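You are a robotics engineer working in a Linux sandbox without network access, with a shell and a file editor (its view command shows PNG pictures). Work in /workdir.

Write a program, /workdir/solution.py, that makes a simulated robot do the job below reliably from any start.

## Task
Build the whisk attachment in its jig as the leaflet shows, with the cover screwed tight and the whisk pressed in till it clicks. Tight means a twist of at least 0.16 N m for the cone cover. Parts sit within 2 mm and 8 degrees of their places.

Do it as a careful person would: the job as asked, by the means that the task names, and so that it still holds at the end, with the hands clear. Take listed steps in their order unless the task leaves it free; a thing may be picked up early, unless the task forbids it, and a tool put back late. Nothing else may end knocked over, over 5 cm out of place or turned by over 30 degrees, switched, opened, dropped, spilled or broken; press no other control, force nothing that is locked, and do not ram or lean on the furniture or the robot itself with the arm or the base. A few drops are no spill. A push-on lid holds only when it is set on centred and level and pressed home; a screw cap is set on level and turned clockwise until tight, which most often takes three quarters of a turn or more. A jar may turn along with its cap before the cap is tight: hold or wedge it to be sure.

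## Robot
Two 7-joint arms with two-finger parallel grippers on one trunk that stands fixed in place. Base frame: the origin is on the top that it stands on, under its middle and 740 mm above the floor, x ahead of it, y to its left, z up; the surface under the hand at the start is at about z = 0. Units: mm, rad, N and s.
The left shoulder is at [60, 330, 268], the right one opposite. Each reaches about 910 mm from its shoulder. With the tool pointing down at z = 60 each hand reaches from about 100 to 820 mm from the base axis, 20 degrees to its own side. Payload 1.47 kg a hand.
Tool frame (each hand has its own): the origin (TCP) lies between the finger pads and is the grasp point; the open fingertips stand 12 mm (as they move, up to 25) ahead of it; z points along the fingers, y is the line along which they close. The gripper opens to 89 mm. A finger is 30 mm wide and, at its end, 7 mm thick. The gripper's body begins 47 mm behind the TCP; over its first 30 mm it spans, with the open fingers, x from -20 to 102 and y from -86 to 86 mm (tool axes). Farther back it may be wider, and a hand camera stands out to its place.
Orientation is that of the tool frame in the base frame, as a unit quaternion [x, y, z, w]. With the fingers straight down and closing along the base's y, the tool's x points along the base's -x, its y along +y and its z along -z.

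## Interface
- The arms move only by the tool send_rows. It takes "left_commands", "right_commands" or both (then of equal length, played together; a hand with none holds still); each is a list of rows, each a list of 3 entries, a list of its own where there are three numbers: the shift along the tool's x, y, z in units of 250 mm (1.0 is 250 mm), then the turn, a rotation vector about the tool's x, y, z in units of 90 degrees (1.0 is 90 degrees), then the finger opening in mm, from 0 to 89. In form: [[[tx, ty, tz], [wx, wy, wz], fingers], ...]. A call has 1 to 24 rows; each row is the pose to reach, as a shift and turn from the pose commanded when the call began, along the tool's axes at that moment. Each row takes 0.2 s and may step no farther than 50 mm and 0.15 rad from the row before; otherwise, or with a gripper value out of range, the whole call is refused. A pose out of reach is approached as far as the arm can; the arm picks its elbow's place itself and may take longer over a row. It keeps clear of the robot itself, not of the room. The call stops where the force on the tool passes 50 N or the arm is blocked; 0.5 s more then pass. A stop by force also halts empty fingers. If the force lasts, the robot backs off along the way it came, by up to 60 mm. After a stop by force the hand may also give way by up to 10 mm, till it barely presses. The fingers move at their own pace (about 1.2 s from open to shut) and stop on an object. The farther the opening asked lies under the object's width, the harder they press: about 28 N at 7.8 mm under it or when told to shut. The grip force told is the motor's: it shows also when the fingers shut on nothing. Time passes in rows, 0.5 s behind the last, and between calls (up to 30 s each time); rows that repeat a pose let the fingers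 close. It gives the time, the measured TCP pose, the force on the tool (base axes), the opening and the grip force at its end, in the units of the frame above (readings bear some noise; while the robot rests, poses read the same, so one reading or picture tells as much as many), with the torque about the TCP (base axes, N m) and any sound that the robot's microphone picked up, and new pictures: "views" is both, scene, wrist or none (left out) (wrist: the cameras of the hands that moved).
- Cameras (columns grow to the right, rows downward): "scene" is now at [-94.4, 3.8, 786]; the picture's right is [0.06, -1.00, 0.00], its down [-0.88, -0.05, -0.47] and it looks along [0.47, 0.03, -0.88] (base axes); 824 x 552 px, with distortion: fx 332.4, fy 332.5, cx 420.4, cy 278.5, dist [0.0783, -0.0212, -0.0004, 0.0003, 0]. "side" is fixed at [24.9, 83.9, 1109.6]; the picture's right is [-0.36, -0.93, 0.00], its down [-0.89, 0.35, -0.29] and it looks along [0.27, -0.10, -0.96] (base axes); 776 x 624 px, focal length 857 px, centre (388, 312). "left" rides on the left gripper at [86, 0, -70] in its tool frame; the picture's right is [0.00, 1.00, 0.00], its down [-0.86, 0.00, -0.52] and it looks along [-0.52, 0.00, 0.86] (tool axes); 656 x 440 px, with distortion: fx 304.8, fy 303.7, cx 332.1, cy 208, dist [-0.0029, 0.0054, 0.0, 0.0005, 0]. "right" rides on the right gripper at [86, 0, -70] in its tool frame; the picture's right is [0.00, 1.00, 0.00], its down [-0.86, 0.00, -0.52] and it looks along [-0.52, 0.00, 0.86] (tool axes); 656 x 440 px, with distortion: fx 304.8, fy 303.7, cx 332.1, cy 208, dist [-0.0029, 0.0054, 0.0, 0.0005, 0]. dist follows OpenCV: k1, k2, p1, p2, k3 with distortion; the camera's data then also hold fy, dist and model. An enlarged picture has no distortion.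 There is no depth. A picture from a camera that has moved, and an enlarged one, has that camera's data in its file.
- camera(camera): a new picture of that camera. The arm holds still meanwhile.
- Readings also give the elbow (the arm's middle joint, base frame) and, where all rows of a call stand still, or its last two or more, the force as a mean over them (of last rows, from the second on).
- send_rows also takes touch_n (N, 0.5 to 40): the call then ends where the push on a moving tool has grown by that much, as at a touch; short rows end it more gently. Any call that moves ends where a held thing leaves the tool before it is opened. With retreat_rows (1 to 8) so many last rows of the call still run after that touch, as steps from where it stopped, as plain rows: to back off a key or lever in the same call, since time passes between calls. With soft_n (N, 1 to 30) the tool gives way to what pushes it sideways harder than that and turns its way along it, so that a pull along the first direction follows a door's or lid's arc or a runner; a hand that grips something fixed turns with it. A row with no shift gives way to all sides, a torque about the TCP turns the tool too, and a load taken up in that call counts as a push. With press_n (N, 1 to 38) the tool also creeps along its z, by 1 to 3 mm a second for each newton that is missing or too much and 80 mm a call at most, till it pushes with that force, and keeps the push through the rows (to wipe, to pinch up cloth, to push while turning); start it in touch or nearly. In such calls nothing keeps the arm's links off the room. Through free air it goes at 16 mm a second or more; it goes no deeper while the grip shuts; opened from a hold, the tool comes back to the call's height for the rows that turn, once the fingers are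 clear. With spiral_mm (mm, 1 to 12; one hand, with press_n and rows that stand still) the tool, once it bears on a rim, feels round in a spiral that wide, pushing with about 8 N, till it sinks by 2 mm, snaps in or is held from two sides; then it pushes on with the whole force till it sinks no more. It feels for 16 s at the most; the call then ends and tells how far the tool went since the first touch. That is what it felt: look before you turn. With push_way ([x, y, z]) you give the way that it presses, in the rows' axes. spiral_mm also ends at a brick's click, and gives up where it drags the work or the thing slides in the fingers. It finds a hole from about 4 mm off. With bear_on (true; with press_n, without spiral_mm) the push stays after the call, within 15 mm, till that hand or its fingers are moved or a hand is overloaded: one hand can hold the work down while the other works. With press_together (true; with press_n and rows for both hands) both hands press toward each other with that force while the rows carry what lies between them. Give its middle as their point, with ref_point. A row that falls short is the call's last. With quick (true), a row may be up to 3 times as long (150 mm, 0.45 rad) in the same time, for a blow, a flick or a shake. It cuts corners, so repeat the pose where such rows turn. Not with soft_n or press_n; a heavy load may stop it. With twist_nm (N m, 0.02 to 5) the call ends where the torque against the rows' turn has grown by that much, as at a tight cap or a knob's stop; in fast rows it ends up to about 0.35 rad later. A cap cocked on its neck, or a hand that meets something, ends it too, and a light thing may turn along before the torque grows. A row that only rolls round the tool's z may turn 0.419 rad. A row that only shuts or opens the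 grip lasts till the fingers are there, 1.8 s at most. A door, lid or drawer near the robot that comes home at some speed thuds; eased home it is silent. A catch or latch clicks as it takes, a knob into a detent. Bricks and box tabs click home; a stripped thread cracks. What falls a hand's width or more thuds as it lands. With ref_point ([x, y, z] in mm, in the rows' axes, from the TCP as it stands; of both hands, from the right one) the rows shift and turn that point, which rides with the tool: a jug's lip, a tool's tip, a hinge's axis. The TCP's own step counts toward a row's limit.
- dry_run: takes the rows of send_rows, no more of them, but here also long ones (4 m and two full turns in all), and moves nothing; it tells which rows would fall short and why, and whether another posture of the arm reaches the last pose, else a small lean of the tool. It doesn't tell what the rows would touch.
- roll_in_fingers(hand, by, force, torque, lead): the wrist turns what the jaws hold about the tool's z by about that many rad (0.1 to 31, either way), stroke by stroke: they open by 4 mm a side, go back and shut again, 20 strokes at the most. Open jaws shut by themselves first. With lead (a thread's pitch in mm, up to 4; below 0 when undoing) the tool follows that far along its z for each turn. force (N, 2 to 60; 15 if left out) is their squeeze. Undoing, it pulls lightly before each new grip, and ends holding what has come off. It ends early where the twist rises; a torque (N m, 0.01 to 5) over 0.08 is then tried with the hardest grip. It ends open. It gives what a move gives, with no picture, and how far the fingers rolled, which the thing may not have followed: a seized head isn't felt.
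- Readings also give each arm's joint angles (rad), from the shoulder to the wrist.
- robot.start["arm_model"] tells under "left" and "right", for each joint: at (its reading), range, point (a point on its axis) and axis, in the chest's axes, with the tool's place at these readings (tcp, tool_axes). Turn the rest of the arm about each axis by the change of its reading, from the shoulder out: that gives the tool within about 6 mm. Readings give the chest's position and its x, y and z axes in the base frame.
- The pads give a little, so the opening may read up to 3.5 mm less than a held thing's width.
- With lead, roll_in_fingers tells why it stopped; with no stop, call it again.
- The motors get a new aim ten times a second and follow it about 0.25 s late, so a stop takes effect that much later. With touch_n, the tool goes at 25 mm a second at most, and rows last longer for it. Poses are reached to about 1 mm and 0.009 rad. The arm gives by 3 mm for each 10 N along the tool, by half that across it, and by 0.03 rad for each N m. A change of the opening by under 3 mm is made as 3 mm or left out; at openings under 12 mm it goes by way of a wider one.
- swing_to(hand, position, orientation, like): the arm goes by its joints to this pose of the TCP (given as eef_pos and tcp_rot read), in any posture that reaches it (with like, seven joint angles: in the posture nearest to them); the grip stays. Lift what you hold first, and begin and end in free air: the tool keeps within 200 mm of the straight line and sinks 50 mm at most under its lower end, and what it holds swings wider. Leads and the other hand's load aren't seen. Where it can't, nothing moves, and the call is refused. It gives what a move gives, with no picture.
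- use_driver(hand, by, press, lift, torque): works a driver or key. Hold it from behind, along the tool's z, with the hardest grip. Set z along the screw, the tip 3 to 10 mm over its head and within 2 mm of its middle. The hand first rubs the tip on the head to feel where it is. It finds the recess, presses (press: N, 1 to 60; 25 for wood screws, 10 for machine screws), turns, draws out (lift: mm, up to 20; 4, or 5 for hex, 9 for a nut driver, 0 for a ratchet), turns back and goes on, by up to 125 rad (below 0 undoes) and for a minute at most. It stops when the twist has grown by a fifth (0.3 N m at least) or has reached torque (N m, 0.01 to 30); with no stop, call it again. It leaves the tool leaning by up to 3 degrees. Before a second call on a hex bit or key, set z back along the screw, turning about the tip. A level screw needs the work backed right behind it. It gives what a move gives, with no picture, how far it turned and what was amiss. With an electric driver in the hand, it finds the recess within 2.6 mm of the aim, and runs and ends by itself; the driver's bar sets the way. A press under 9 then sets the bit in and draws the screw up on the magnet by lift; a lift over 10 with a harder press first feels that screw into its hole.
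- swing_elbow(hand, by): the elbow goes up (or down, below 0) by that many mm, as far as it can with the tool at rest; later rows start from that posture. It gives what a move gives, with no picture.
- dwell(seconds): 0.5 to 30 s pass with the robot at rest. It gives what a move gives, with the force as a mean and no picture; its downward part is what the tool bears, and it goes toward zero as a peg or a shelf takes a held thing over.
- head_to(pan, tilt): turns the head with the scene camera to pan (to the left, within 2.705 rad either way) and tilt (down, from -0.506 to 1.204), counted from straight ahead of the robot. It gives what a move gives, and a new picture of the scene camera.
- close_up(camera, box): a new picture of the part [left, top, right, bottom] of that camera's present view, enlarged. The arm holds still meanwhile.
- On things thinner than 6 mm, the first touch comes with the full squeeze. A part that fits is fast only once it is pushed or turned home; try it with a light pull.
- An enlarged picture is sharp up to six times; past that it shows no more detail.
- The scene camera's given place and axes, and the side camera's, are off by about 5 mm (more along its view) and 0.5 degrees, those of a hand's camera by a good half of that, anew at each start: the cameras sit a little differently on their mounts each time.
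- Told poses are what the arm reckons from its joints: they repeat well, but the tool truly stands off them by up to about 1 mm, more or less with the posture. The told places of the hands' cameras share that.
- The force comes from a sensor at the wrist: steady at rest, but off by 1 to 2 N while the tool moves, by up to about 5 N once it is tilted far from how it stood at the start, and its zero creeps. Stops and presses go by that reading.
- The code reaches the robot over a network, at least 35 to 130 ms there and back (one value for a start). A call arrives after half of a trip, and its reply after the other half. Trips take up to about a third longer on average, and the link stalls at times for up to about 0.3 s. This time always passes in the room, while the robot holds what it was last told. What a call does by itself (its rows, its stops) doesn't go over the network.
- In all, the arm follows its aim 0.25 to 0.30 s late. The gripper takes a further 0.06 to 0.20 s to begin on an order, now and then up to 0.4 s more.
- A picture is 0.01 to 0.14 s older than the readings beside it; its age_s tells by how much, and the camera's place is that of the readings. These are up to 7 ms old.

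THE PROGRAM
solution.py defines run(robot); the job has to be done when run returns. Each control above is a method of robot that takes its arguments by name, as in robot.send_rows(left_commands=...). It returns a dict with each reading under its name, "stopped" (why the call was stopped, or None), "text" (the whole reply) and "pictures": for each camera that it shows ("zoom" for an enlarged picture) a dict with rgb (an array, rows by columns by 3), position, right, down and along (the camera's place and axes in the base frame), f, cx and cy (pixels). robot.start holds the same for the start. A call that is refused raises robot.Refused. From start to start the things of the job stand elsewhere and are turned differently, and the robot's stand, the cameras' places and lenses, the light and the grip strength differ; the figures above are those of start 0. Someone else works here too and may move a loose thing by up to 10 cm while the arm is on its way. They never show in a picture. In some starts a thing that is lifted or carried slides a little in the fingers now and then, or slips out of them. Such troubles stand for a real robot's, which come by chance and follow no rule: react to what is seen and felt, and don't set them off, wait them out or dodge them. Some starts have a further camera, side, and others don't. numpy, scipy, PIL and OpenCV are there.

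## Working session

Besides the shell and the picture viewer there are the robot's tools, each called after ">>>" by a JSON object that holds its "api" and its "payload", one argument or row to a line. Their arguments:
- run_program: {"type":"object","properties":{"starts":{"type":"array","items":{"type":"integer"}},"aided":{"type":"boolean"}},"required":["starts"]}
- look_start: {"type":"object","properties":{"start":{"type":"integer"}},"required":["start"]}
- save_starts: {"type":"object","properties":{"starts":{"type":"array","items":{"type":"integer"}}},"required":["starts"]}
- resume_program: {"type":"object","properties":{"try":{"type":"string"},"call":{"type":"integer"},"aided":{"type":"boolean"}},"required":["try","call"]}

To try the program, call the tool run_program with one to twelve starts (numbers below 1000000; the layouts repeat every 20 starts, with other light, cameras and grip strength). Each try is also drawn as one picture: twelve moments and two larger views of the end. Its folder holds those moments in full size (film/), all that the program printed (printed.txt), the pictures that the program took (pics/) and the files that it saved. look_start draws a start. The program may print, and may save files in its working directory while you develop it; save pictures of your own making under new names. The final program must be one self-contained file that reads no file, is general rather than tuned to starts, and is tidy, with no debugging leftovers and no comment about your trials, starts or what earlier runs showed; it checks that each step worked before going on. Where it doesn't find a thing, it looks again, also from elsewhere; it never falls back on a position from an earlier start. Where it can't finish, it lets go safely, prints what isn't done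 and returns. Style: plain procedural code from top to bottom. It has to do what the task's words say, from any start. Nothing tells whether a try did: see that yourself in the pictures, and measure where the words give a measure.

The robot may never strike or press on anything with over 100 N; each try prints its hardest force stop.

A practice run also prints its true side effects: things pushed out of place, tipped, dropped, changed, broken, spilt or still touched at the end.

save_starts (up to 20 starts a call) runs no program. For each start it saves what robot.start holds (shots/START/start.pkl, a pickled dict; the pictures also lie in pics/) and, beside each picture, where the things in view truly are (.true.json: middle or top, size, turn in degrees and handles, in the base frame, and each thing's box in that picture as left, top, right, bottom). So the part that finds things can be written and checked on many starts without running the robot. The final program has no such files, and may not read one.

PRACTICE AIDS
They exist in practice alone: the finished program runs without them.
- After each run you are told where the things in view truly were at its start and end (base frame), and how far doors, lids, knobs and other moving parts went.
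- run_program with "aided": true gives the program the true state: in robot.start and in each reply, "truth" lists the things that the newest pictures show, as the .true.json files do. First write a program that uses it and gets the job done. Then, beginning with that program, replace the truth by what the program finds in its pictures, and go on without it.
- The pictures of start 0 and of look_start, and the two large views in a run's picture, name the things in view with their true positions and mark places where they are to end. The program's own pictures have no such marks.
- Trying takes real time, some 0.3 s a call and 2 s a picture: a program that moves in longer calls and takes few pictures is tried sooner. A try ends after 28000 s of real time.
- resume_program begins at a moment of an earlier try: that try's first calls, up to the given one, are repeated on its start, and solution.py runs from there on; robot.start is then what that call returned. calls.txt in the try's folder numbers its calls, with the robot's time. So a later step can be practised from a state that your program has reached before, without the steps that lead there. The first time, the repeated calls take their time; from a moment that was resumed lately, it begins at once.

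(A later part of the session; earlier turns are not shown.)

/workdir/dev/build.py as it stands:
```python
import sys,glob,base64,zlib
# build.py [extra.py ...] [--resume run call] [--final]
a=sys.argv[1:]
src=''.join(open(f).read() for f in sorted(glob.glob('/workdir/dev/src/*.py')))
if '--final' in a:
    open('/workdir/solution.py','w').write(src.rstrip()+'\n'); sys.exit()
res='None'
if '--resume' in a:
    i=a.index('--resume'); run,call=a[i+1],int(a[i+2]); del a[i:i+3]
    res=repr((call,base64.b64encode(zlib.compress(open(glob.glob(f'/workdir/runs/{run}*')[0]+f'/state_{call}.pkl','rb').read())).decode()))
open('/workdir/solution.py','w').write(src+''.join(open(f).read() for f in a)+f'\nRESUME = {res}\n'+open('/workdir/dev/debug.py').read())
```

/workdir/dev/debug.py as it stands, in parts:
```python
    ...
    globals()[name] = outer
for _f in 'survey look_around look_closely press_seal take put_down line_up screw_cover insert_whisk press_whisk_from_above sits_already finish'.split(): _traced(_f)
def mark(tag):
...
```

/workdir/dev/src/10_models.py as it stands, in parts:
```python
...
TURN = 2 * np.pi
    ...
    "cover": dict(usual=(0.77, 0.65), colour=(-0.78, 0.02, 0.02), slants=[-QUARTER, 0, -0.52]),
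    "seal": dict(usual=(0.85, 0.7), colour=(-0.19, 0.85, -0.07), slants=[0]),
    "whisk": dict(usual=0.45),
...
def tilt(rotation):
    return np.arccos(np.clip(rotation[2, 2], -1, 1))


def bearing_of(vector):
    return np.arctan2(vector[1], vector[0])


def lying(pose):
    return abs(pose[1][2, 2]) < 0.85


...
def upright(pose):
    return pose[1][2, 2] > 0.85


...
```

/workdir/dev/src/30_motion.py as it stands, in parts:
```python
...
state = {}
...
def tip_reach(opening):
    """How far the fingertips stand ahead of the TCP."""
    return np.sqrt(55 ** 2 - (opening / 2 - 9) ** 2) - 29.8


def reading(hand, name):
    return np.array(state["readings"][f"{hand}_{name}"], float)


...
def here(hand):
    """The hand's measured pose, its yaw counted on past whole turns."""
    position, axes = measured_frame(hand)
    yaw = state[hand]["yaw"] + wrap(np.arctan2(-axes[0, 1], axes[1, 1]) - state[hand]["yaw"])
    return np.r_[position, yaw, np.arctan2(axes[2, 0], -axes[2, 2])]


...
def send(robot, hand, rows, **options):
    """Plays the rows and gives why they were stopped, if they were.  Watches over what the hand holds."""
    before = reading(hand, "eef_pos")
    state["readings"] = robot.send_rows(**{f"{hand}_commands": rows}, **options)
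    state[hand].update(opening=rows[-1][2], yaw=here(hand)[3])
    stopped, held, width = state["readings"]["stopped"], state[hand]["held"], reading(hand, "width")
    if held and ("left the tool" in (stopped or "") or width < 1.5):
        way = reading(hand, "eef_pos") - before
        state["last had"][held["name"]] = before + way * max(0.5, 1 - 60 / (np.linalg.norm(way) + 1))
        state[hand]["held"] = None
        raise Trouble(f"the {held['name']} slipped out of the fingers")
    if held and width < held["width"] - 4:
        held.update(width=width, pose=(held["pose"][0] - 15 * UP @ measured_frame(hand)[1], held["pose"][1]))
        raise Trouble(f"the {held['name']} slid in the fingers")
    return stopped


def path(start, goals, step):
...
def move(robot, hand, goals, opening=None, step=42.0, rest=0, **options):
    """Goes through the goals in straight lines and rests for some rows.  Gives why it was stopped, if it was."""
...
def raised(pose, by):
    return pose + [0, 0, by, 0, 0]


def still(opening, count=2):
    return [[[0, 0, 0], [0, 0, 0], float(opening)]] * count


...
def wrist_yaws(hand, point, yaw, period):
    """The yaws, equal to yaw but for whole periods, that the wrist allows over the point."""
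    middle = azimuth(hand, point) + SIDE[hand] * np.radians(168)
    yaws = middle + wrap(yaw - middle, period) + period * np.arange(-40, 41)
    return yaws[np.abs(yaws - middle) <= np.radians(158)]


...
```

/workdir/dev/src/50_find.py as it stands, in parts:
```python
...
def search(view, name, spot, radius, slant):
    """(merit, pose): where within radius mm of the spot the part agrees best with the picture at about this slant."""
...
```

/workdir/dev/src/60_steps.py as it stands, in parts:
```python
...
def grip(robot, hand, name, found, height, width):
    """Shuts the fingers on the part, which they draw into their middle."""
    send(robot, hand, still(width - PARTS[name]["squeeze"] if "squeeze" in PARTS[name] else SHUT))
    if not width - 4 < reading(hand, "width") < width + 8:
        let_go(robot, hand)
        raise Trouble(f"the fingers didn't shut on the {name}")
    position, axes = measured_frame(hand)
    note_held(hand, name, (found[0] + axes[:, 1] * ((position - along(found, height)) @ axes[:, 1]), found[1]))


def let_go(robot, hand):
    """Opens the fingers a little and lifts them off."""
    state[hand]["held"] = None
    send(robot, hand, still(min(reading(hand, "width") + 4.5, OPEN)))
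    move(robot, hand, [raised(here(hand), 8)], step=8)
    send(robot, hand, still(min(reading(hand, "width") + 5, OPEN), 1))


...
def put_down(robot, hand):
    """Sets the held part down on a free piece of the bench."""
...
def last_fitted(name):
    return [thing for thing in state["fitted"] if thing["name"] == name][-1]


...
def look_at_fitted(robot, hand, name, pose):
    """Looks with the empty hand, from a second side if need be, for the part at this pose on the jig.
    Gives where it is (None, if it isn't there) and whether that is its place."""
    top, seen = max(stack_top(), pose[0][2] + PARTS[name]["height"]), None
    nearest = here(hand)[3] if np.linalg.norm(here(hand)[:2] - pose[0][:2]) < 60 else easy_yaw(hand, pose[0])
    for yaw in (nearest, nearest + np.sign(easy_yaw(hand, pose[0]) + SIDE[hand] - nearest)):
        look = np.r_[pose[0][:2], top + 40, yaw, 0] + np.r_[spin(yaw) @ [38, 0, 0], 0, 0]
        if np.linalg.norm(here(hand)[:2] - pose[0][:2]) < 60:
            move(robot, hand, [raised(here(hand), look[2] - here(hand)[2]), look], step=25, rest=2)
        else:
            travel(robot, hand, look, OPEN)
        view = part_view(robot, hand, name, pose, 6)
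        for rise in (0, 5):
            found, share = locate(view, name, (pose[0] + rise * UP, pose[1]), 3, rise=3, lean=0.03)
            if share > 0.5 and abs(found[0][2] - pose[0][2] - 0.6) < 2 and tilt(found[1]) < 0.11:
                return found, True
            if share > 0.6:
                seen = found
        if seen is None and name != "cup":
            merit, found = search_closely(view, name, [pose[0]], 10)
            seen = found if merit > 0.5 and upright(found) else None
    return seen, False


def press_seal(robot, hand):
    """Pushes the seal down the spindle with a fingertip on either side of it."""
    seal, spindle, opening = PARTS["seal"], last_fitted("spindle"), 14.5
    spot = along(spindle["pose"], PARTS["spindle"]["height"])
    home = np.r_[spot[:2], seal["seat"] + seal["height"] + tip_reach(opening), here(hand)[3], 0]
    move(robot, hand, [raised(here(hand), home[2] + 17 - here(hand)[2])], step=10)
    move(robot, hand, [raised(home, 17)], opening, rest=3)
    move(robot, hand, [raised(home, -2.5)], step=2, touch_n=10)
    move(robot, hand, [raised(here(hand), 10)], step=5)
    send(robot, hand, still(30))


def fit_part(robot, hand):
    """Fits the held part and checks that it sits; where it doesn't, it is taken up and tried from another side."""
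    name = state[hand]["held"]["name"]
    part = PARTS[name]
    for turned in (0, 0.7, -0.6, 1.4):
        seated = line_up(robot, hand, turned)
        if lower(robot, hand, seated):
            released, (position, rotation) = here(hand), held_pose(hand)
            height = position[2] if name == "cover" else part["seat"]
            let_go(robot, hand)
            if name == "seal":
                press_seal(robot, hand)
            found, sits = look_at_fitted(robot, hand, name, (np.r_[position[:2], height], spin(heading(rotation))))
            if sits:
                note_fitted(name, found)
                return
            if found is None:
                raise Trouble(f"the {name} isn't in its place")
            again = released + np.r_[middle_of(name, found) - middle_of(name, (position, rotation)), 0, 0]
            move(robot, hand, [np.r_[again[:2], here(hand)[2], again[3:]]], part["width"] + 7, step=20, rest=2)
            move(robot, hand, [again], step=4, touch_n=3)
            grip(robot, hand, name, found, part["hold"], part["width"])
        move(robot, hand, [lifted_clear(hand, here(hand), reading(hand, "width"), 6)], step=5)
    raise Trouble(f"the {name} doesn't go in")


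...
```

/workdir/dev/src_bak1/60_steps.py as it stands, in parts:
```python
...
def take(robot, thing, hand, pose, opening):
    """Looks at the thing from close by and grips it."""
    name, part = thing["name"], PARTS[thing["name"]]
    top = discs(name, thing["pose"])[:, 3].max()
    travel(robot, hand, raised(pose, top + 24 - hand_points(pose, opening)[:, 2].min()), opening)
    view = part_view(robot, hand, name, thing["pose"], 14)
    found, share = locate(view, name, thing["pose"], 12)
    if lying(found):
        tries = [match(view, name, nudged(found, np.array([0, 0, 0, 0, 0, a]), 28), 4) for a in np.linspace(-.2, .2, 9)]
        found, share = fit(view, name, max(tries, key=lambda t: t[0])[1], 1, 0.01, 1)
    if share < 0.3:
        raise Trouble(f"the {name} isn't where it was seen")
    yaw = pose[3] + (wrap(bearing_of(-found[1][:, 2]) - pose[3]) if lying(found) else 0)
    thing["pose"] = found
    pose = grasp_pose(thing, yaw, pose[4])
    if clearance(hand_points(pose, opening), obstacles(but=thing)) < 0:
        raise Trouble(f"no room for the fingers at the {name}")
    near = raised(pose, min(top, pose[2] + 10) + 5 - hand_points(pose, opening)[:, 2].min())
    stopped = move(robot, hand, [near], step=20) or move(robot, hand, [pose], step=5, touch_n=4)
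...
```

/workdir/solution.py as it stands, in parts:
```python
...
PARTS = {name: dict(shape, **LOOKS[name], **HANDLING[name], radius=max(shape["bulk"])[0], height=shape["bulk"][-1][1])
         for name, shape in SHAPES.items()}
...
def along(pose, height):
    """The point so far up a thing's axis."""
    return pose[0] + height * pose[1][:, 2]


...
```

View /workdir/tmp/m.jpg

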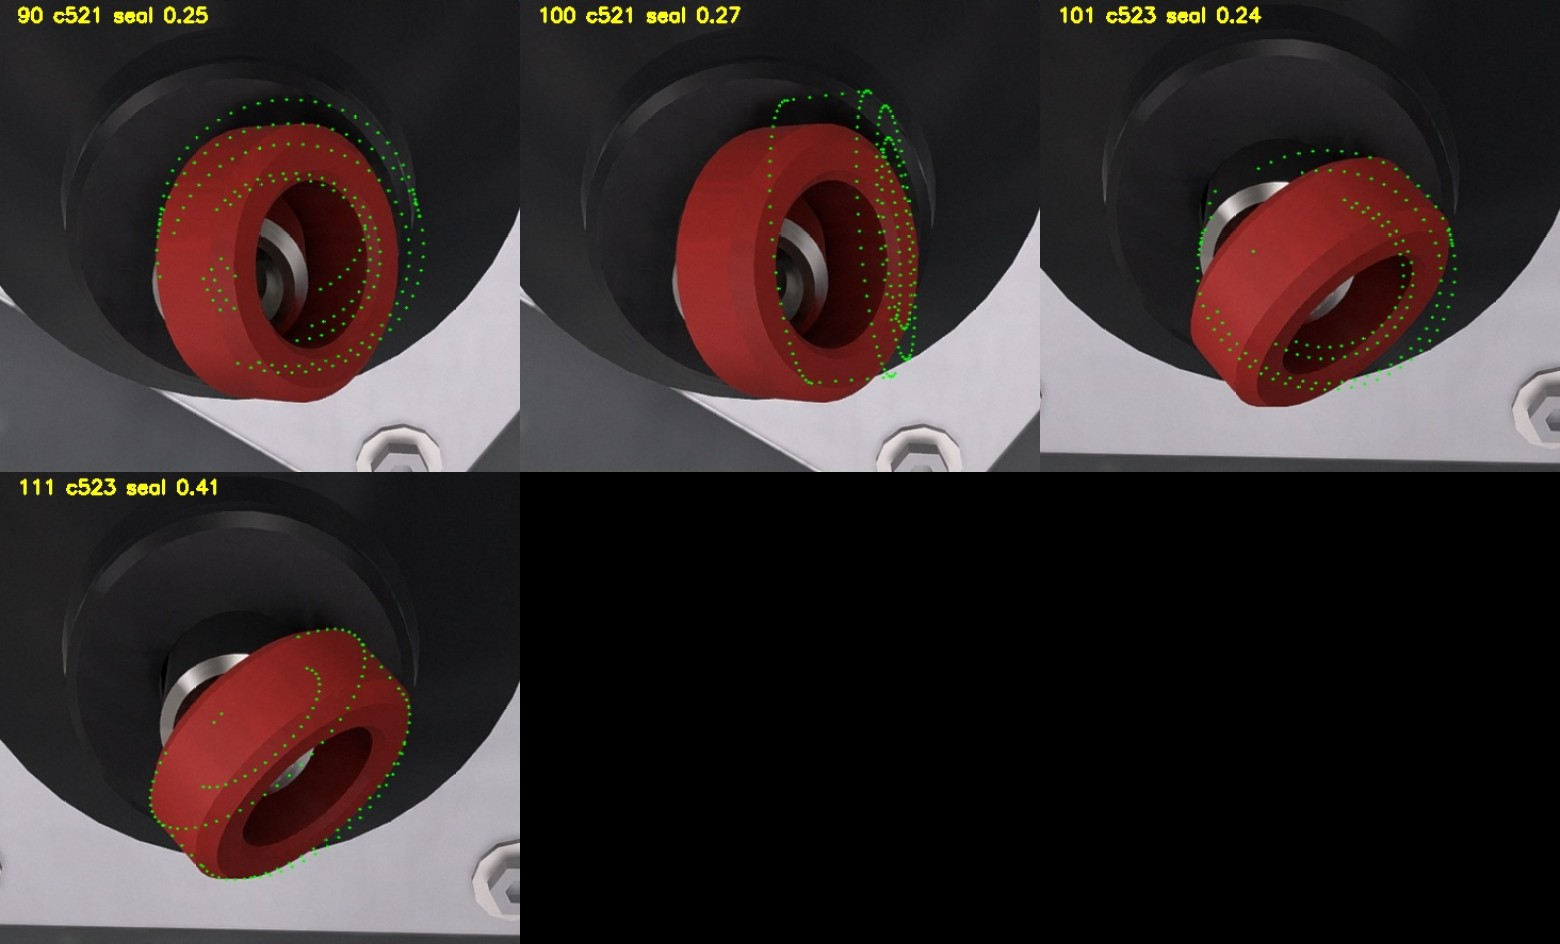

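```bash
cd /workdir; export OMP_NUM_THREADS=1; cat > tmp/e.py <<'E'
import sys; sys.path.insert(0,'/workdir/dev'); from ed import *
fn('60_steps.py','press_seal','')
ed('60_steps.py','''            if name == "seal":
                press_seal(robot, hand)
''','',
'''            seen = found if merit > 0.5 and upright(found) else None''','''            seen = found if merit > 0.6 and tilt(found[1]) < 1.15 else None''',
'''            move(robot, hand, [np.r_[again[:2], here(hand)[2], again[3:]]], part["width"] + 7''','''            if lying(found):
                yaws = wrist_yaws(hand, position, bearing_of(found[1][:, 2]), TURN / 2)
                again[3] = yaws[np.abs(yaws - again[3]).argmin()]
            move(robot, hand, [np.r_[again[:2], here(hand)[2], again[3:]]], part["width"] + 7''')
ed('10_models.py','colour=(-0.19, 0.85, -0.07), slants=[0]','colour=(-0.19, 0.85, -0.07), slants=[0, 0.75]')
E
python tmp/e.py; sed -i 's/ press_seal take/ take/' dev/debug.py; sed -i 's/for off in (.*):$/for off in ((0,0),(-1.5, 1.5),(0,0),(0, 2.2),(0,0),(1.2,0),(-1.2,0),(0,-1.2),(2.5,0)):/' dev/x10.py; python dev/build.py dev/x10.py --resume 032_start128 261
```

```text
(no output)
```

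>>> {"api": "resume_program", "payload": {
  "try": "032_start128",
  "call": 261
}}

```text
start 128: the program crashed; ended at 484 s after 24 calls; force stops 0; side effects: wg seal is still touched; picture: runs/042_start128/film.png
truly, at the start (base frame, mm): gearbox cup middle [119.0, 112.0, 12.0], turned 118.0 degrees; wide bush middle [255.0, 61.0, 4.0], turned 73.0 degrees; sun pinion middle [468.0, 93.0, 15.0], turned -116.0 degrees; planet carrier middle [252.0, 401.0, 11.0], turned 81.0 degrees; planet gear middle [365.0, -53.0, 5.0], turned 168.0 degrees; planet gear middle [425.0, -59.0, 5.0], turned 98.0 degrees; planet gear middle [235.0, -5.0, 5.0], turned 91.0 degrees; ring gear middle [219.0, 231.0, 9.0], turned 88.0 degrees; output spindle middle [359.0, -157.0, 20.0], turned 48.0 degrees; spacer middle [448.0, -256.0, 4.0], turned -22.0 degrees; spindle bearing middle [302.0, -108.0, 4.0], turned 28.0 degrees; cone cover middle [448.0, 335.0, 26.0], turned 33.0 degrees; splash seal middle [237.0, 168.0, 4.0], turned 34.0 degrees; balloon whisk middle [490.0, -271.0, 16.0], turned 71.0 degrees; whisk holder middle [450.0, -150.0, 8.0], turned -90.0 degrees; leaflet middle [625.0, 123.0, 133.0], turned -90.0 degrees
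truly, at the end (base frame, mm): gearbox cup middle [380.0, 50.0, 20.0], turned -91.0 degrees; output spindle middle [381.0, 50.0, 67.0], turned 72.0 degrees; spindle bearing middle [381.0, 50.0, 67.0], turned 29.0 degrees; cone cover middle [380.0, 50.0, 50.0], turned 40.0 degrees; splash seal middle [260.0, 50.0, 4.0], turned 55.0 degrees; balloon whisk middle [484.0, -269.0, 15.0], turned 141.0 degrees; whisk holder middle [450.0, -150.0, 8.0], turned -90.0 degrees; leaflet middle [625.0, 123.0, 133.0], turned -90.0 degrees
Traceback (most recent call last):
  File "solution.py", line 2038, in run
    globals().get('resumed', work)(r)
    ~~~~~~~~~~~~~~~~~~~~~~~~~~~~~~^^^
  File "solution.py", line 1939, in resumed
    put_down(robot, hand)
    ~~~~~~~~^^^^^^^^^^^^^
  File "solution.py", line 2016, in outer
    return inner(*a, **k)
  File "solution.py", line 1500, in put_down
    move(robot, hand, [raised(goal, -3 - fingertips)], step=2.5, touch_n=3)
    ~~~~^^^^^^^^^^^^^^^^^^^^^^^^^^^^^^^^^^^^^^^^^^^^^^^^^^^^^^^^^^^^^^^^^^^
  File "solution.py", line 543, in move
    stopped = send(robot, hand, rows_for(hand, poses[first:first + 22], opening), **options)
  File "solution.py", line 523, in send
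    raise Trouble(f"the {held['name']} slid in the fingers")
<run_path>.Trouble: the seal slid in the fingers
```

```bash
cd /workdir; cat runs/042*/log.txt | sed -e 's/ T [-0-9.]* q [-0-9. ]* g / g /' | cut -c1-140 | grep "OFFSET\|TROUBLE\|MARK\|line_up\|touch=7\|spira\|fit.*seal [0-9.]* [0-9.]* [78].*s 0.[5-9]"
```

```text
[261] OFFSET 0 0
[267] >> line_up left 0
[273] send l 466.8 381.0 49.8 109.3 y34.2 l0.1 F 0.2 0.1 -0.1 g 2.9 w 20.0 touch=7 
[278]   fit 5 seal 381.4 49.9 76.6 y5.1 t0.3 s 0.95
[278] MARK 13 fitted
```

```bash
cd /workdir; cat runs/042*/log.txt | sed -e 's/ T [-0-9.]* q [-0-9. ]* g / g /' | cut -c1-200 | sed -n '20,36p'
```

```text
[277] send l 471.5 412.5 71.2 128.1 y33.8 l0.4 F -0.1 0.1 -0.1 g 0.0 w 29.6  
[278]   fit 5 seal 381.4 49.9 76.6 y5.1 t0.3 s 0.95
[278] MARK 13 fitted
[279] send l 473.0 381.5 50.4 127.6 y33.9 l-0.0 F 0.3 0.0 0.0 g 0.0 w 29.6  
[280] send l 475.0 381.5 49.6 103.2 y33.9 l-0.0 F 0.0 0.1 0.0 g 0.1 w 29.6 touch=3 
[281] send l 476.4 381.5 49.6 103.2 y33.9 l-0.0 F 0.1 0.2 0.1 g 3.9 w 20.4  
[282] send l 478.7 380.9 49.6 125.2 y33.9 l-0.0 F 0.1 0.2 -0.2 g 4.3 w 20.4  
[282] >> put_down left
[283] send l 479.5 381.0 49.5 125.2 y33.9 l-0.0 F 0.0 0.3 0.0 g 3.8 w 20.4  
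[284] send l 482.1 260.7 50.4 40.8 y40.2 l0.2 F 0.0 0.2 -0.1 g 4.0 w 20.4  
[285] send l 484.4 260.8 49.9 27.4 y40.7 l0.1 F 0.3 0.2 0.1 g 9.0 w 14.8 touch=3 stopped in row 8 (left hand): TOUCH
[285] CRASH Traceback (most recent call last):
  File "solution.py", line 2038, in run
    globals().get('resumed', work)(r)
    ~~~~~~~~~~~~~~~~~~~~~~~~~~~~~~^^^
  File "solution.py", line 1939, in resumed
    put_down(robot, hand)
```

```bash
cd /workdir; python - <<'E'
s=open('dev/x10.py').read()
s=s.replace("        put_down(robot, hand)\n","        try: put_down(robot, hand)\n        except Trouble: state['surveyed'] = False\n")
open('dev/x10.py','w').write(s)
E
python dev/build.py dev/x10.py --resume 032_start128 261
```

```text
(no output)
```

>>> {"api": "resume_program", "payload": {
  "try": "032_start128",
  "call": 261
}}

```text
start 128: the program ran to its end; ended at 1365 s after 432 calls; force stops 0; side effects: wg seal is still touched; picture: runs/043_start128/film.png
truly, at the start (base frame, mm): gearbox cup middle [119.0, 112.0, 12.0], turned 118.0 degrees; wide bush middle [255.0, 61.0, 4.0], turned 73.0 degrees; sun pinion middle [468.0, 93.0, 15.0], turned -116.0 degrees; planet carrier middle [252.0, 401.0, 11.0], turned 81.0 degrees; planet gear middle [365.0, -53.0, 5.0], turned 168.0 degrees; planet gear middle [425.0, -59.0, 5.0], turned 98.0 degrees; planet gear middle [235.0, -5.0, 5.0], turned 91.0 degrees; ring gear middle [219.0, 231.0, 9.0], turned 88.0 degrees; output spindle middle [359.0, -157.0, 20.0], turned 48.0 degrees; spacer middle [448.0, -256.0, 4.0], turned -22.0 degrees; spindle bearing middle [302.0, -108.0, 4.0], turned 28.0 degrees; cone cover middle [448.0, 335.0, 26.0], turned 33.0 degrees; splash seal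 middle [237.0, 168.0, 4.0], turned 34.0 degrees; balloon whisk middle [490.0, -271.0, 16.0], turned 71.0 degrees; whisk holder middle [450.0, -150.0, 8.0], turned -90.0 degrees; leaflet middle [625.0, 123.0, 133.0], turned -90.0 degrees
truly, at the end (base frame, mm): gearbox cup middle [380.0, 50.0, 20.0], turned -90.0 degrees; output spindle middle [379.0, 50.0, 67.0], turned 75.0 degrees; spindle bearing middle [380.0, 50.0, 67.0], turned 31.0 degrees; cone cover middle [380.0, 50.0, 50.0], turned 41.0 degrees; splash seal middle [379.0, 50.0, 90.0], turned -1.0 degrees; balloon whisk middle [484.0, -269.0, 15.0], turned 141.0 degrees; whisk holder middle [450.0, -150.0, 8.0], turned -90.0 degrees; leaflet middle [625.0, 123.0, 133.0], turned -90.0 degrees
GAVE UP
```

```bash
cd /workdir; cat runs/043*/log.txt | sed -e 's/ T [-0-9.]* q [-0-9. ]* g / g /' | cut -c1-140 | grep "OFFSET\|TROUBLE\|MARK\|line_up\|touch=7\|spira\|fit.*seal [0-9.]* [0-9.]* [78].*s 0.[5-9]"
```

```text
[261] OFFSET 0 0
[267] >> line_up left 0
[273] send l 466.8 382.4 49.2 111.2 y34.2 l-0.1 F 0.2 0.2 2.0 g 2.3 w 19.2 touch=7 
[278]   fit 13 seal 381.4 50.2 82.7 y-73.2 t15.9 s 0.98
[278]   fit 14 seal 381.4 50.2 82.7 y-73.2 t15.9 s 0.97
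[284] >> line_up left 0.7
[289] send l 493.0 382.9 49.9 110.4 y74.1 l-0.0 F -0.5 0.5 2.5 g 7.7 w 21.2 touch=7 
[294]   fit 34 seal 381.3 49.7 83.3 y-39.7 t24.2 s 0.93
[294]   fit 35 seal 381.3 49.7 83.3 y-39.7 t24.2 s 0.93
[294]   fit 36 seal 381.2 49.7 83.3 y-31.3 t24.2 s 0.91
[294]   fit 37 seal 381.2 49.7 83.3 y-31.3 t24.2 s 0.92
[300] TROUBLE the seal slipped out of the fingers
[300] MARK trouble
[315]   fit 50 seal 380.4 50.1 83.4 y-33.8 t26.2 s 0.88
[315]   fit 51 seal 380.4 50.1 83.4 y-33.8 t26.2 s 0.87
[334]   fit 582 seal 345.1 31.1 7.1 y172.0 t43.1 s 0.51
[337] MARK 12 fitted
[344]   fit 724 seal 380.5 49.9 83.3 y-40.0 t26.1 s 0.89
[344]   fit 725 seal 380.4 50.0 83.4 y-40.0 t26.1 s 0.89
[344]   fit 726 seal 380.0 50.3 83.7 y-34.9 t82.8 s 0.51
[346]   fit 734 seal 379.2 51.6 85.5 y-31.3 t86.3 s 0.53
[346]   fit 735 seal 379.6 51.3 84.8 y-31.3 t87.2 s 0.57
[346]   fit 736 seal 380.9 50.5 83.1 y-28.4 t26.1 s 0.91
[346]   fit 737 seal 380.9 50.5 83.1 y-28.4 t26.1 s 0.91
[356] MARK 12 fitted
[363] >> line_up left 0
[368] send l 751.8 379.9 50.1 110.8 y33.8 l-0.2 F 0.2 -0.1 -0.3 g 2.9 w 20.0 touch=7 
[373]   fit 742 seal 380.5 49.7 76.3 y-1.8 t0.3 s 0.96
[373] MARK 13 fitted
[383] OFFSET -1.5 1.5
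[388] >> line_up left 0
[394] send l 788.3 378.8 48.9 111.0 y33.7 l0.1 F 0.0 0.3 0.6 g 2.0 w 17.6 touch=7 stopped in row 4 (left hand): the held thing left the tool
[394] TROUBLE the seal slipped out of the fingers
[394] MARK trouble
[418]   fit 967 seal 345.3 31.3 7.1 y174.6 t41.0 s 0.51
[419]   fit 1009 seal 345.6 101.3 8.9 y90.1 t67.8 s 0.66
[419]   fit 1010 seal 345.3 101.6 7.9 y90.1 t67.9 s 0.66
[461] MARK 12 fitted
[466] >> line_up left 0
[471] send l 1029.4 381.3 49.6 110.4 y33.5 l0.4 F 0.1 0.8 2.2 g 3.2 w 18.8 touch=7 
[476]   fit 1425 seal 379.7 49.5 76.2 y3.9 t0.3 s 0.95
[476] MARK 13 fitted
[486] OFFSET 0 0
[491] >> line_up left 0
[497] send l 1065.2 381.1 49.8 112.1 y33.8 l0.1 F 0.0 0.6 2.5 g 2.2 w 17.6 touch=7 
[502]   fit 1430 seal 380.2 50.2 76.2 y-1.7 t0.3 s 0.94
[502] MARK 13 fitted
[512] OFFSET 0 2.2
[517] >> line_up left 0
[523] send l 1100.7 378.1 51.3 109.5 y33.8 l-0.3 F 0.6 -0.7 1.3 g 0.9 w 18.8 touch=7 
[528]   fit 1441 seal 379.3 50.3 83.4 y142.5 t30.2 s 0.82
[528]   fit 1442 seal 379.3 50.3 83.5 y142.5 t30.3 s 0.82
[528]   fit 1445 seal 379.3 50.3 83.5 y125.5 t30.2 s 0.83
[528]   fit 1446 seal 379.3 50.3 83.5 y125.5 t30.2 s 0.84
[534] >> line_up left 0.7
[536] TROUBLE the seal has tipped in the fingers
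[536] MARK trouble
[560] >> line_up left 0
[565] send l 1166.0 379.9 49.2 111.5 y33.6 l-0.3 F -0.6 0.1 1.7 g 2.0 w 19.2 touch=7 
[570]   fit 1470 seal 379.6 50.6 82.2 y-108.0 t15.4 s 0.98
[570]   fit 1471 seal 379.6 50.6 82.2 y-108.0 t15.4 s 0.98
[570]   fit 1473 seal 381.7 50.7 82.7 y-136.1 t23.0 s 0.52
[576] >> line_up left 0.7
[581] send l 1192.7 381.7 52.3 113.0 y73.9 l6.8 F 0.0 0.0 0.3 g 7.5 w 21.2 touch=7 stopped in row 4 (left hand): TOUCH
[582] send l 1195.5 380.7 51.6 106.8 y73.8 l6.8 F 0.0 0.0 -0.5 g 7.8 w 21.2 press=8 spira=2 the left tool went since the first touch: [-1.7,
[587]   fit 1483 seal 379.8 49.6 76.2 y-69.2 t0.2 s 0.93
[587] MARK 13 fitted
[597] OFFSET 0 0
[602] >> line_up left 0
[608] send l 1231.0 380.7 49.8 110.4 y34.0 l-0.1 F 0.3 0.0 1.7 g 2.0 w 18.8 touch=7 
[613]   fit 1489 seal 379.5 49.5 81.3 y-1.8 t2.0 s 0.53
[613]   fit 1496 seal 380.2 50.2 81.1 y-164.6 t10.5 s 0.95
[613]   fit 1497 seal 380.1 50.2 81.1 y-164.6 t10.5 s 0.96
[613]   fit 1498 seal 381.8 50.6 81.3 y-153.9 t23.2 s 0.58
[613]   fit 1499 seal 381.8 50.6 81.2 y-153.9 t22.8 s 0.59
[615]   fit 1501 seal 379.9 49.7 81.3 y-1.8 t8.9 s 0.87
[619] >> line_up left 0.7
[624] send l 1256.2 381.1 53.6 108.8 y73.9 l9.8 F 0.2 -0.3 -0.2 g 7.8 w 20.4 touch=7 
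[629]   fit 1505 seal 379.7 50.1 76.1 y38.3 t0.2 s 0.94
[629] MARK 13 fitted
[639] OFFSET 1.2 0
[644] >> line_up left 0
[650] send l 1293.0 383.0 51.7 109.7 y33.4 l-0.2 F 0.2 0.1 1.5 g 5.5 w 20.4 touch=7 
[655]   fit 1524 seal 381.4 50.4 84.2 y31.6 t50.1 s 0.83
[655]   fit 1525 seal 381.4 50.4 84.2 y31.6 t50.1 s 0.82
[661] >> line_up left 0.7
[663] TROUBLE the seal has tipped in the fingers
[663] MARK trouble
[688] >> line_up left 0
[693] send l 1365.4 379.5 49.8 111.3 y33.7 l-0.1 F 0.2 0.2 2.3 g 2.5 w 17.6 touch=7 stopped in row 4 (left hand): the held thing left the to
[693] TROUBLE the seal slipped out of the fingers
[693] MARK trouble
```

```bash
cd /workdir; python - <<'E'
import glob,re
for f in sorted(glob.glob('runs/03[0-6]*/log.txt')+glob.glob('runs/04[1-3]*/log.txt')):
    L=open(f).read().split('\n')
    for i,l in enumerate(L):
        if 'touch=7' in l and any(' seal ' in x and 'fit' in x for x in L[max(i-9,0):i]) and any('spindle' in x for x in L[max(i-4,0):i]):
            m=re.search(r'send \w \S+ (\S+) (\S+) (\S+) .* F \S+ \S+ (\S+) T .* g (\S+) w (\S+)',l)
            pre=re.search(r' g (\S+) w (\S+)',L[i-1])
            out=[];pz=''
            for x in L[i+1:i+40]:
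                if 'spira' in x: out.append('spiral')
                if 'touch=10' in x: out.append('press z='+x.split()[6])
                if 'MARK' in x or 'line_up' in x or 'TROUBLE' in x: out.append(' '.join(x.split()[1:5])); break
            print(f.split('/')[1],l.split()[0],'pre',pre and pre.groups(),'z',m[3],'F',m[4],'g',m[5],'w',m[6],'TOUCH' if 'TOUCH' in l else '',out)
E
```

```text
030_start100 [275] pre ('3.0', '18.5') z 110.8 F 2.6 g 2.1 w 18.5  ["TROUBLE the seal isn't"]
030_start101 [260] pre ('2.2', '18.4') z 109.5 F 2.7 g 1.8 w 18.0  ["TROUBLE the seal isn't"]
030_start105 [300] pre ('1.5', '19.5') z 108.1 F 0.4 g 0.0 w 18.8  ['MARK 13 fitted']
030_start115 [309] pre ('0.9', '20.1') z 110.0 F 2.6 g 3.2 w 20.9  ["TROUBLE the seal isn't"]
030_start118 [258] pre ('3.0', '18.2') z 110.1 F 3.2 g 3.6 w 18.2  ['spiral', "TROUBLE the seal isn't"]
032_start123 [297] pre ('1.4', '19.2') z 111.9 F 1.0 g 1.5 w 19.2  ['press z=109.0', 'MARK 13 fitted']
032_start126 [288] pre ('1.4', '19.1') z 111.2 F 1.9 g 1.0 w 19.1  ['press z=109.0', 'MARK 13 fitted']
032_start128 [272] pre ('0.4', '19.2') z 111.3 F 2.0 g 1.3 w 19.2  ['press z=109.3', 'MARK 13 fitted']
032_start129 [266] pre ('2.0', '19.1') z 109.6 F -0.2 g 2.3 w 20.1  ['press z=109.0', 'MARK 13 fitted']
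032_start132 [308] pre ('0.8', '19.2') z 111.4 F 1.8 g 1.7 w 19.2  ['press z=115.0', 'MARK 13 fitted']
032_start133 [320] pre ('1.3', '19.2') z 110.2 F -0.3 g 2.3 w 19.5  ['press z=108.4', 'MARK 13 fitted']
032_start136 [302] pre ('1.6', '19.0') z 109.2 F 0.1 g 2.2 w 19.7  ['press z=108.6', 'MARK 13 fitted']
032_start137 [329] pre ('1.0', '19.0') z 109.6 F 1.6 g 1.0 w 19.0  ['press z=108.7', 'MARK 13 fitted']
032_start139 [282] pre ('1.0', '19.2') z 108.3 F 0.2 g 2.3 w 20.0  ['press z=109.2', 'MARK 13 fitted']
034_start140 [393] pre ('1.4', '19.2') z 110.4 F 0.4 g 1.4 w 19.2  ['press z=108.9', 'MARK 13 fitted']
034_start141 [425] pre ('1.6', '19.2') z 111.5 F 1.7 g 1.5 w 19.2  ['press z=116.8', "TROUBLE the seal isn't"]
034_start142 [452] pre ('1.5', '19.2') z 109.1 F 0.2 g 2.6 w 19.9  ['press z=108.9', 'MARK 13 fitted']
034_start151 [463] pre ('1.6', '19.2') z 109.3 F -0.1 g 1.1 w 19.2  ['press z=109.3', 'MARK 13 fitted']
034_start154 [408] pre ('1.4', '19.2') z 109.5 F -0.2 g 2.6 w 19.7  ['press z=109.0', 'MARK 13 fitted']
034_start156 [428] pre ('1.6', '19.2') z 111.5 F 2.0 g 1.5 w 19.2  ['press z=117.0', "TROUBLE the seal isn't"]
034_start158 [318] pre ('1.8', '19.1') z 110.2 F 0.6 g 1.2 w 19.1  ['press z=109.0', 'MARK 13 fitted']
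036_start128 [273] pre ('1.3', '19.2') z 110.1 F 1.2 g 2.2 w 19.6  ['press z=116.8', 'press z=112.9', 'press z=115.5', 'press z=116.0', 'press z=112.5']
041_start128 [274] pre ('1.2', '19.2') z 109.2 F 1.9 g 3.1 w 20.0  ['press z=117.3', '>> line_up left 0.7']
041_start128 [322] pre ('1.2', '19.2') z 110.4 F 0.4 g 2.6 w 20.0  ['press z=109.1', 'MARK 13 fitted']
041_start128 [353] pre ('2.0', '19.2') z 109.8 F -0.3 g 1.3 w 19.6  ['press z=117.1', '>> line_up left 0.7']
041_start128 [401] pre ('2.4', '18.0') z 110.9 F 2.1 g 1.7 w 18.0  ['press z=109.2', 'MARK 13 fitted']
041_start128 [432] pre ('2.4', '17.6') z 111.2 F 3.4 g 2.6 w 17.6  ['press z=116.7', '>> line_up left 0.7']
041_start128 [479] pre ('2.6', '18.0') z 112.8 F -0.1 g 2.4 w 18.4 TOUCH ['spiral', 'press z=109.2', 'MARK 13 fitted']
041_start128 [511] pre ('1.4', '19.2') z 110.5 F 1.3 g 1.9 w 19.2  ['press z=112.0', "TROUBLE the seal isn't"]
042_start128 [273] pre ('1.6', '19.2') z 109.3 F -0.1 g 2.9 w 20.0  ['MARK 13 fitted']
043_start128 [273] pre ('1.6', '19.2') z 111.2 F 2.0 g 2.3 w 19.2  ['>> line_up left 0.7']
043_start128 [289] pre ('8.4', '21.6') z 110.4 F 2.5 g 7.7 w 21.2  ['TROUBLE the seal slipped']
043_start128 [368] pre ('1.3', '19.2') z 110.8 F -0.3 g 2.9 w 20.0  ['MARK 13 fitted']
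043_start128 [394] pre ('2.5', '17.6') z 111.0 F 0.6 g 2.0 w 17.6  ['TROUBLE the seal slipped']
043_start128 [471] pre ('2.0', '18.0') z 110.4 F 2.2 g 3.2 w 18.8  ['MARK 13 fitted']
043_start128 [497] pre ('1.6', '18.0') z 112.1 F 2.5 g 2.2 w 17.6  ['MARK 13 fitted']
043_start128 [523] pre ('1.6', '18.8') z 109.5 F 1.3 g 0.9 w 18.8  ['>> line_up left 0.7']
043_start128 [565] pre ('1.2', '19.2') z 111.5 F 1.7 g 2.0 w 19.2  ['>> line_up left 0.7']
043_start128 [581] pre ('7.6', '21.2') z 113.0 F 0.3 g 7.5 w 21.2 TOUCH ['spiral', 'MARK 13 fitted']
043_start128 [608] pre ('1.6', '18.8') z 110.4 F 1.7 g 2.0 w 18.8  ['>> line_up left 0.7']
043_start128 [624] pre ('7.9', '20.4') z 108.8 F -0.2 g 7.8 w 20.4  ['MARK 13 fitted']
043_start128 [650] pre ('1.4', '19.6') z 109.7 F 1.5 g 5.5 w 20.4  ['>> line_up left 0.7']
043_start128 [693] pre ('2.6', '18.0') z 111.3 F 2.3 g 2.5 w 17.6  ['TROUBLE the seal slipped']
```

```bash
cd /workdir; export OMP_NUM_THREADS=1; cat > tmp/e.py <<'E'
import sys; sys.path.insert(0,'/workdir/dev'); from ed import *
ed('60_steps.py','''def fit_part(robot, hand):''','''def press_seal(robot, hand):
    """Pushes the seal down the spindle with a fingertip on either side of it."""
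    seal, spindle, opening = PARTS["seal"], last_fitted("spindle"), 14.5
    spot = along(spindle["pose"], PARTS["spindle"]["height"])
    home = np.r_[spot[:2], seal["seat"] + seal["height"] + tip_reach(opening), here(hand)[3], 0]
    move(robot, hand, [raised(here(hand), home[2] + 17 - here(hand)[2])], step=10)
    move(robot, hand, [raised(home, 17)], opening, rest=3)
    move(robot, hand, [raised(home, -2.5)], step=2, touch_n=10)
    move(robot, hand, [raised(here(hand), 10)], step=5)
    send(robot, hand, still(30))


def fit_part(robot, hand):''',
'''            let_go(robot, hand)
            found, sits''','''            let_go(robot, hand)
            if name == "seal":
                press_seal(robot, hand)
            found, sits''')
ed('30_motion.py','''    if held and ("left the tool" in (stopped or "") or width < 1.5):''','''    squeezing = rows[-1][2] > 0 and reading(hand, "grasp_force") > 1
    if held and ("left the tool" in (stopped or "") and not squeezing or width < 1.5):''')
E
python tmp/e.py; sed -i "s/ look_closely take/ look_closely press_seal take/" dev/debug.py; python dev/build.py; python - <<'E'
import ast;ast.parse(open('/workdir/solution.py').read())
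E
```

```text
(no output)
```

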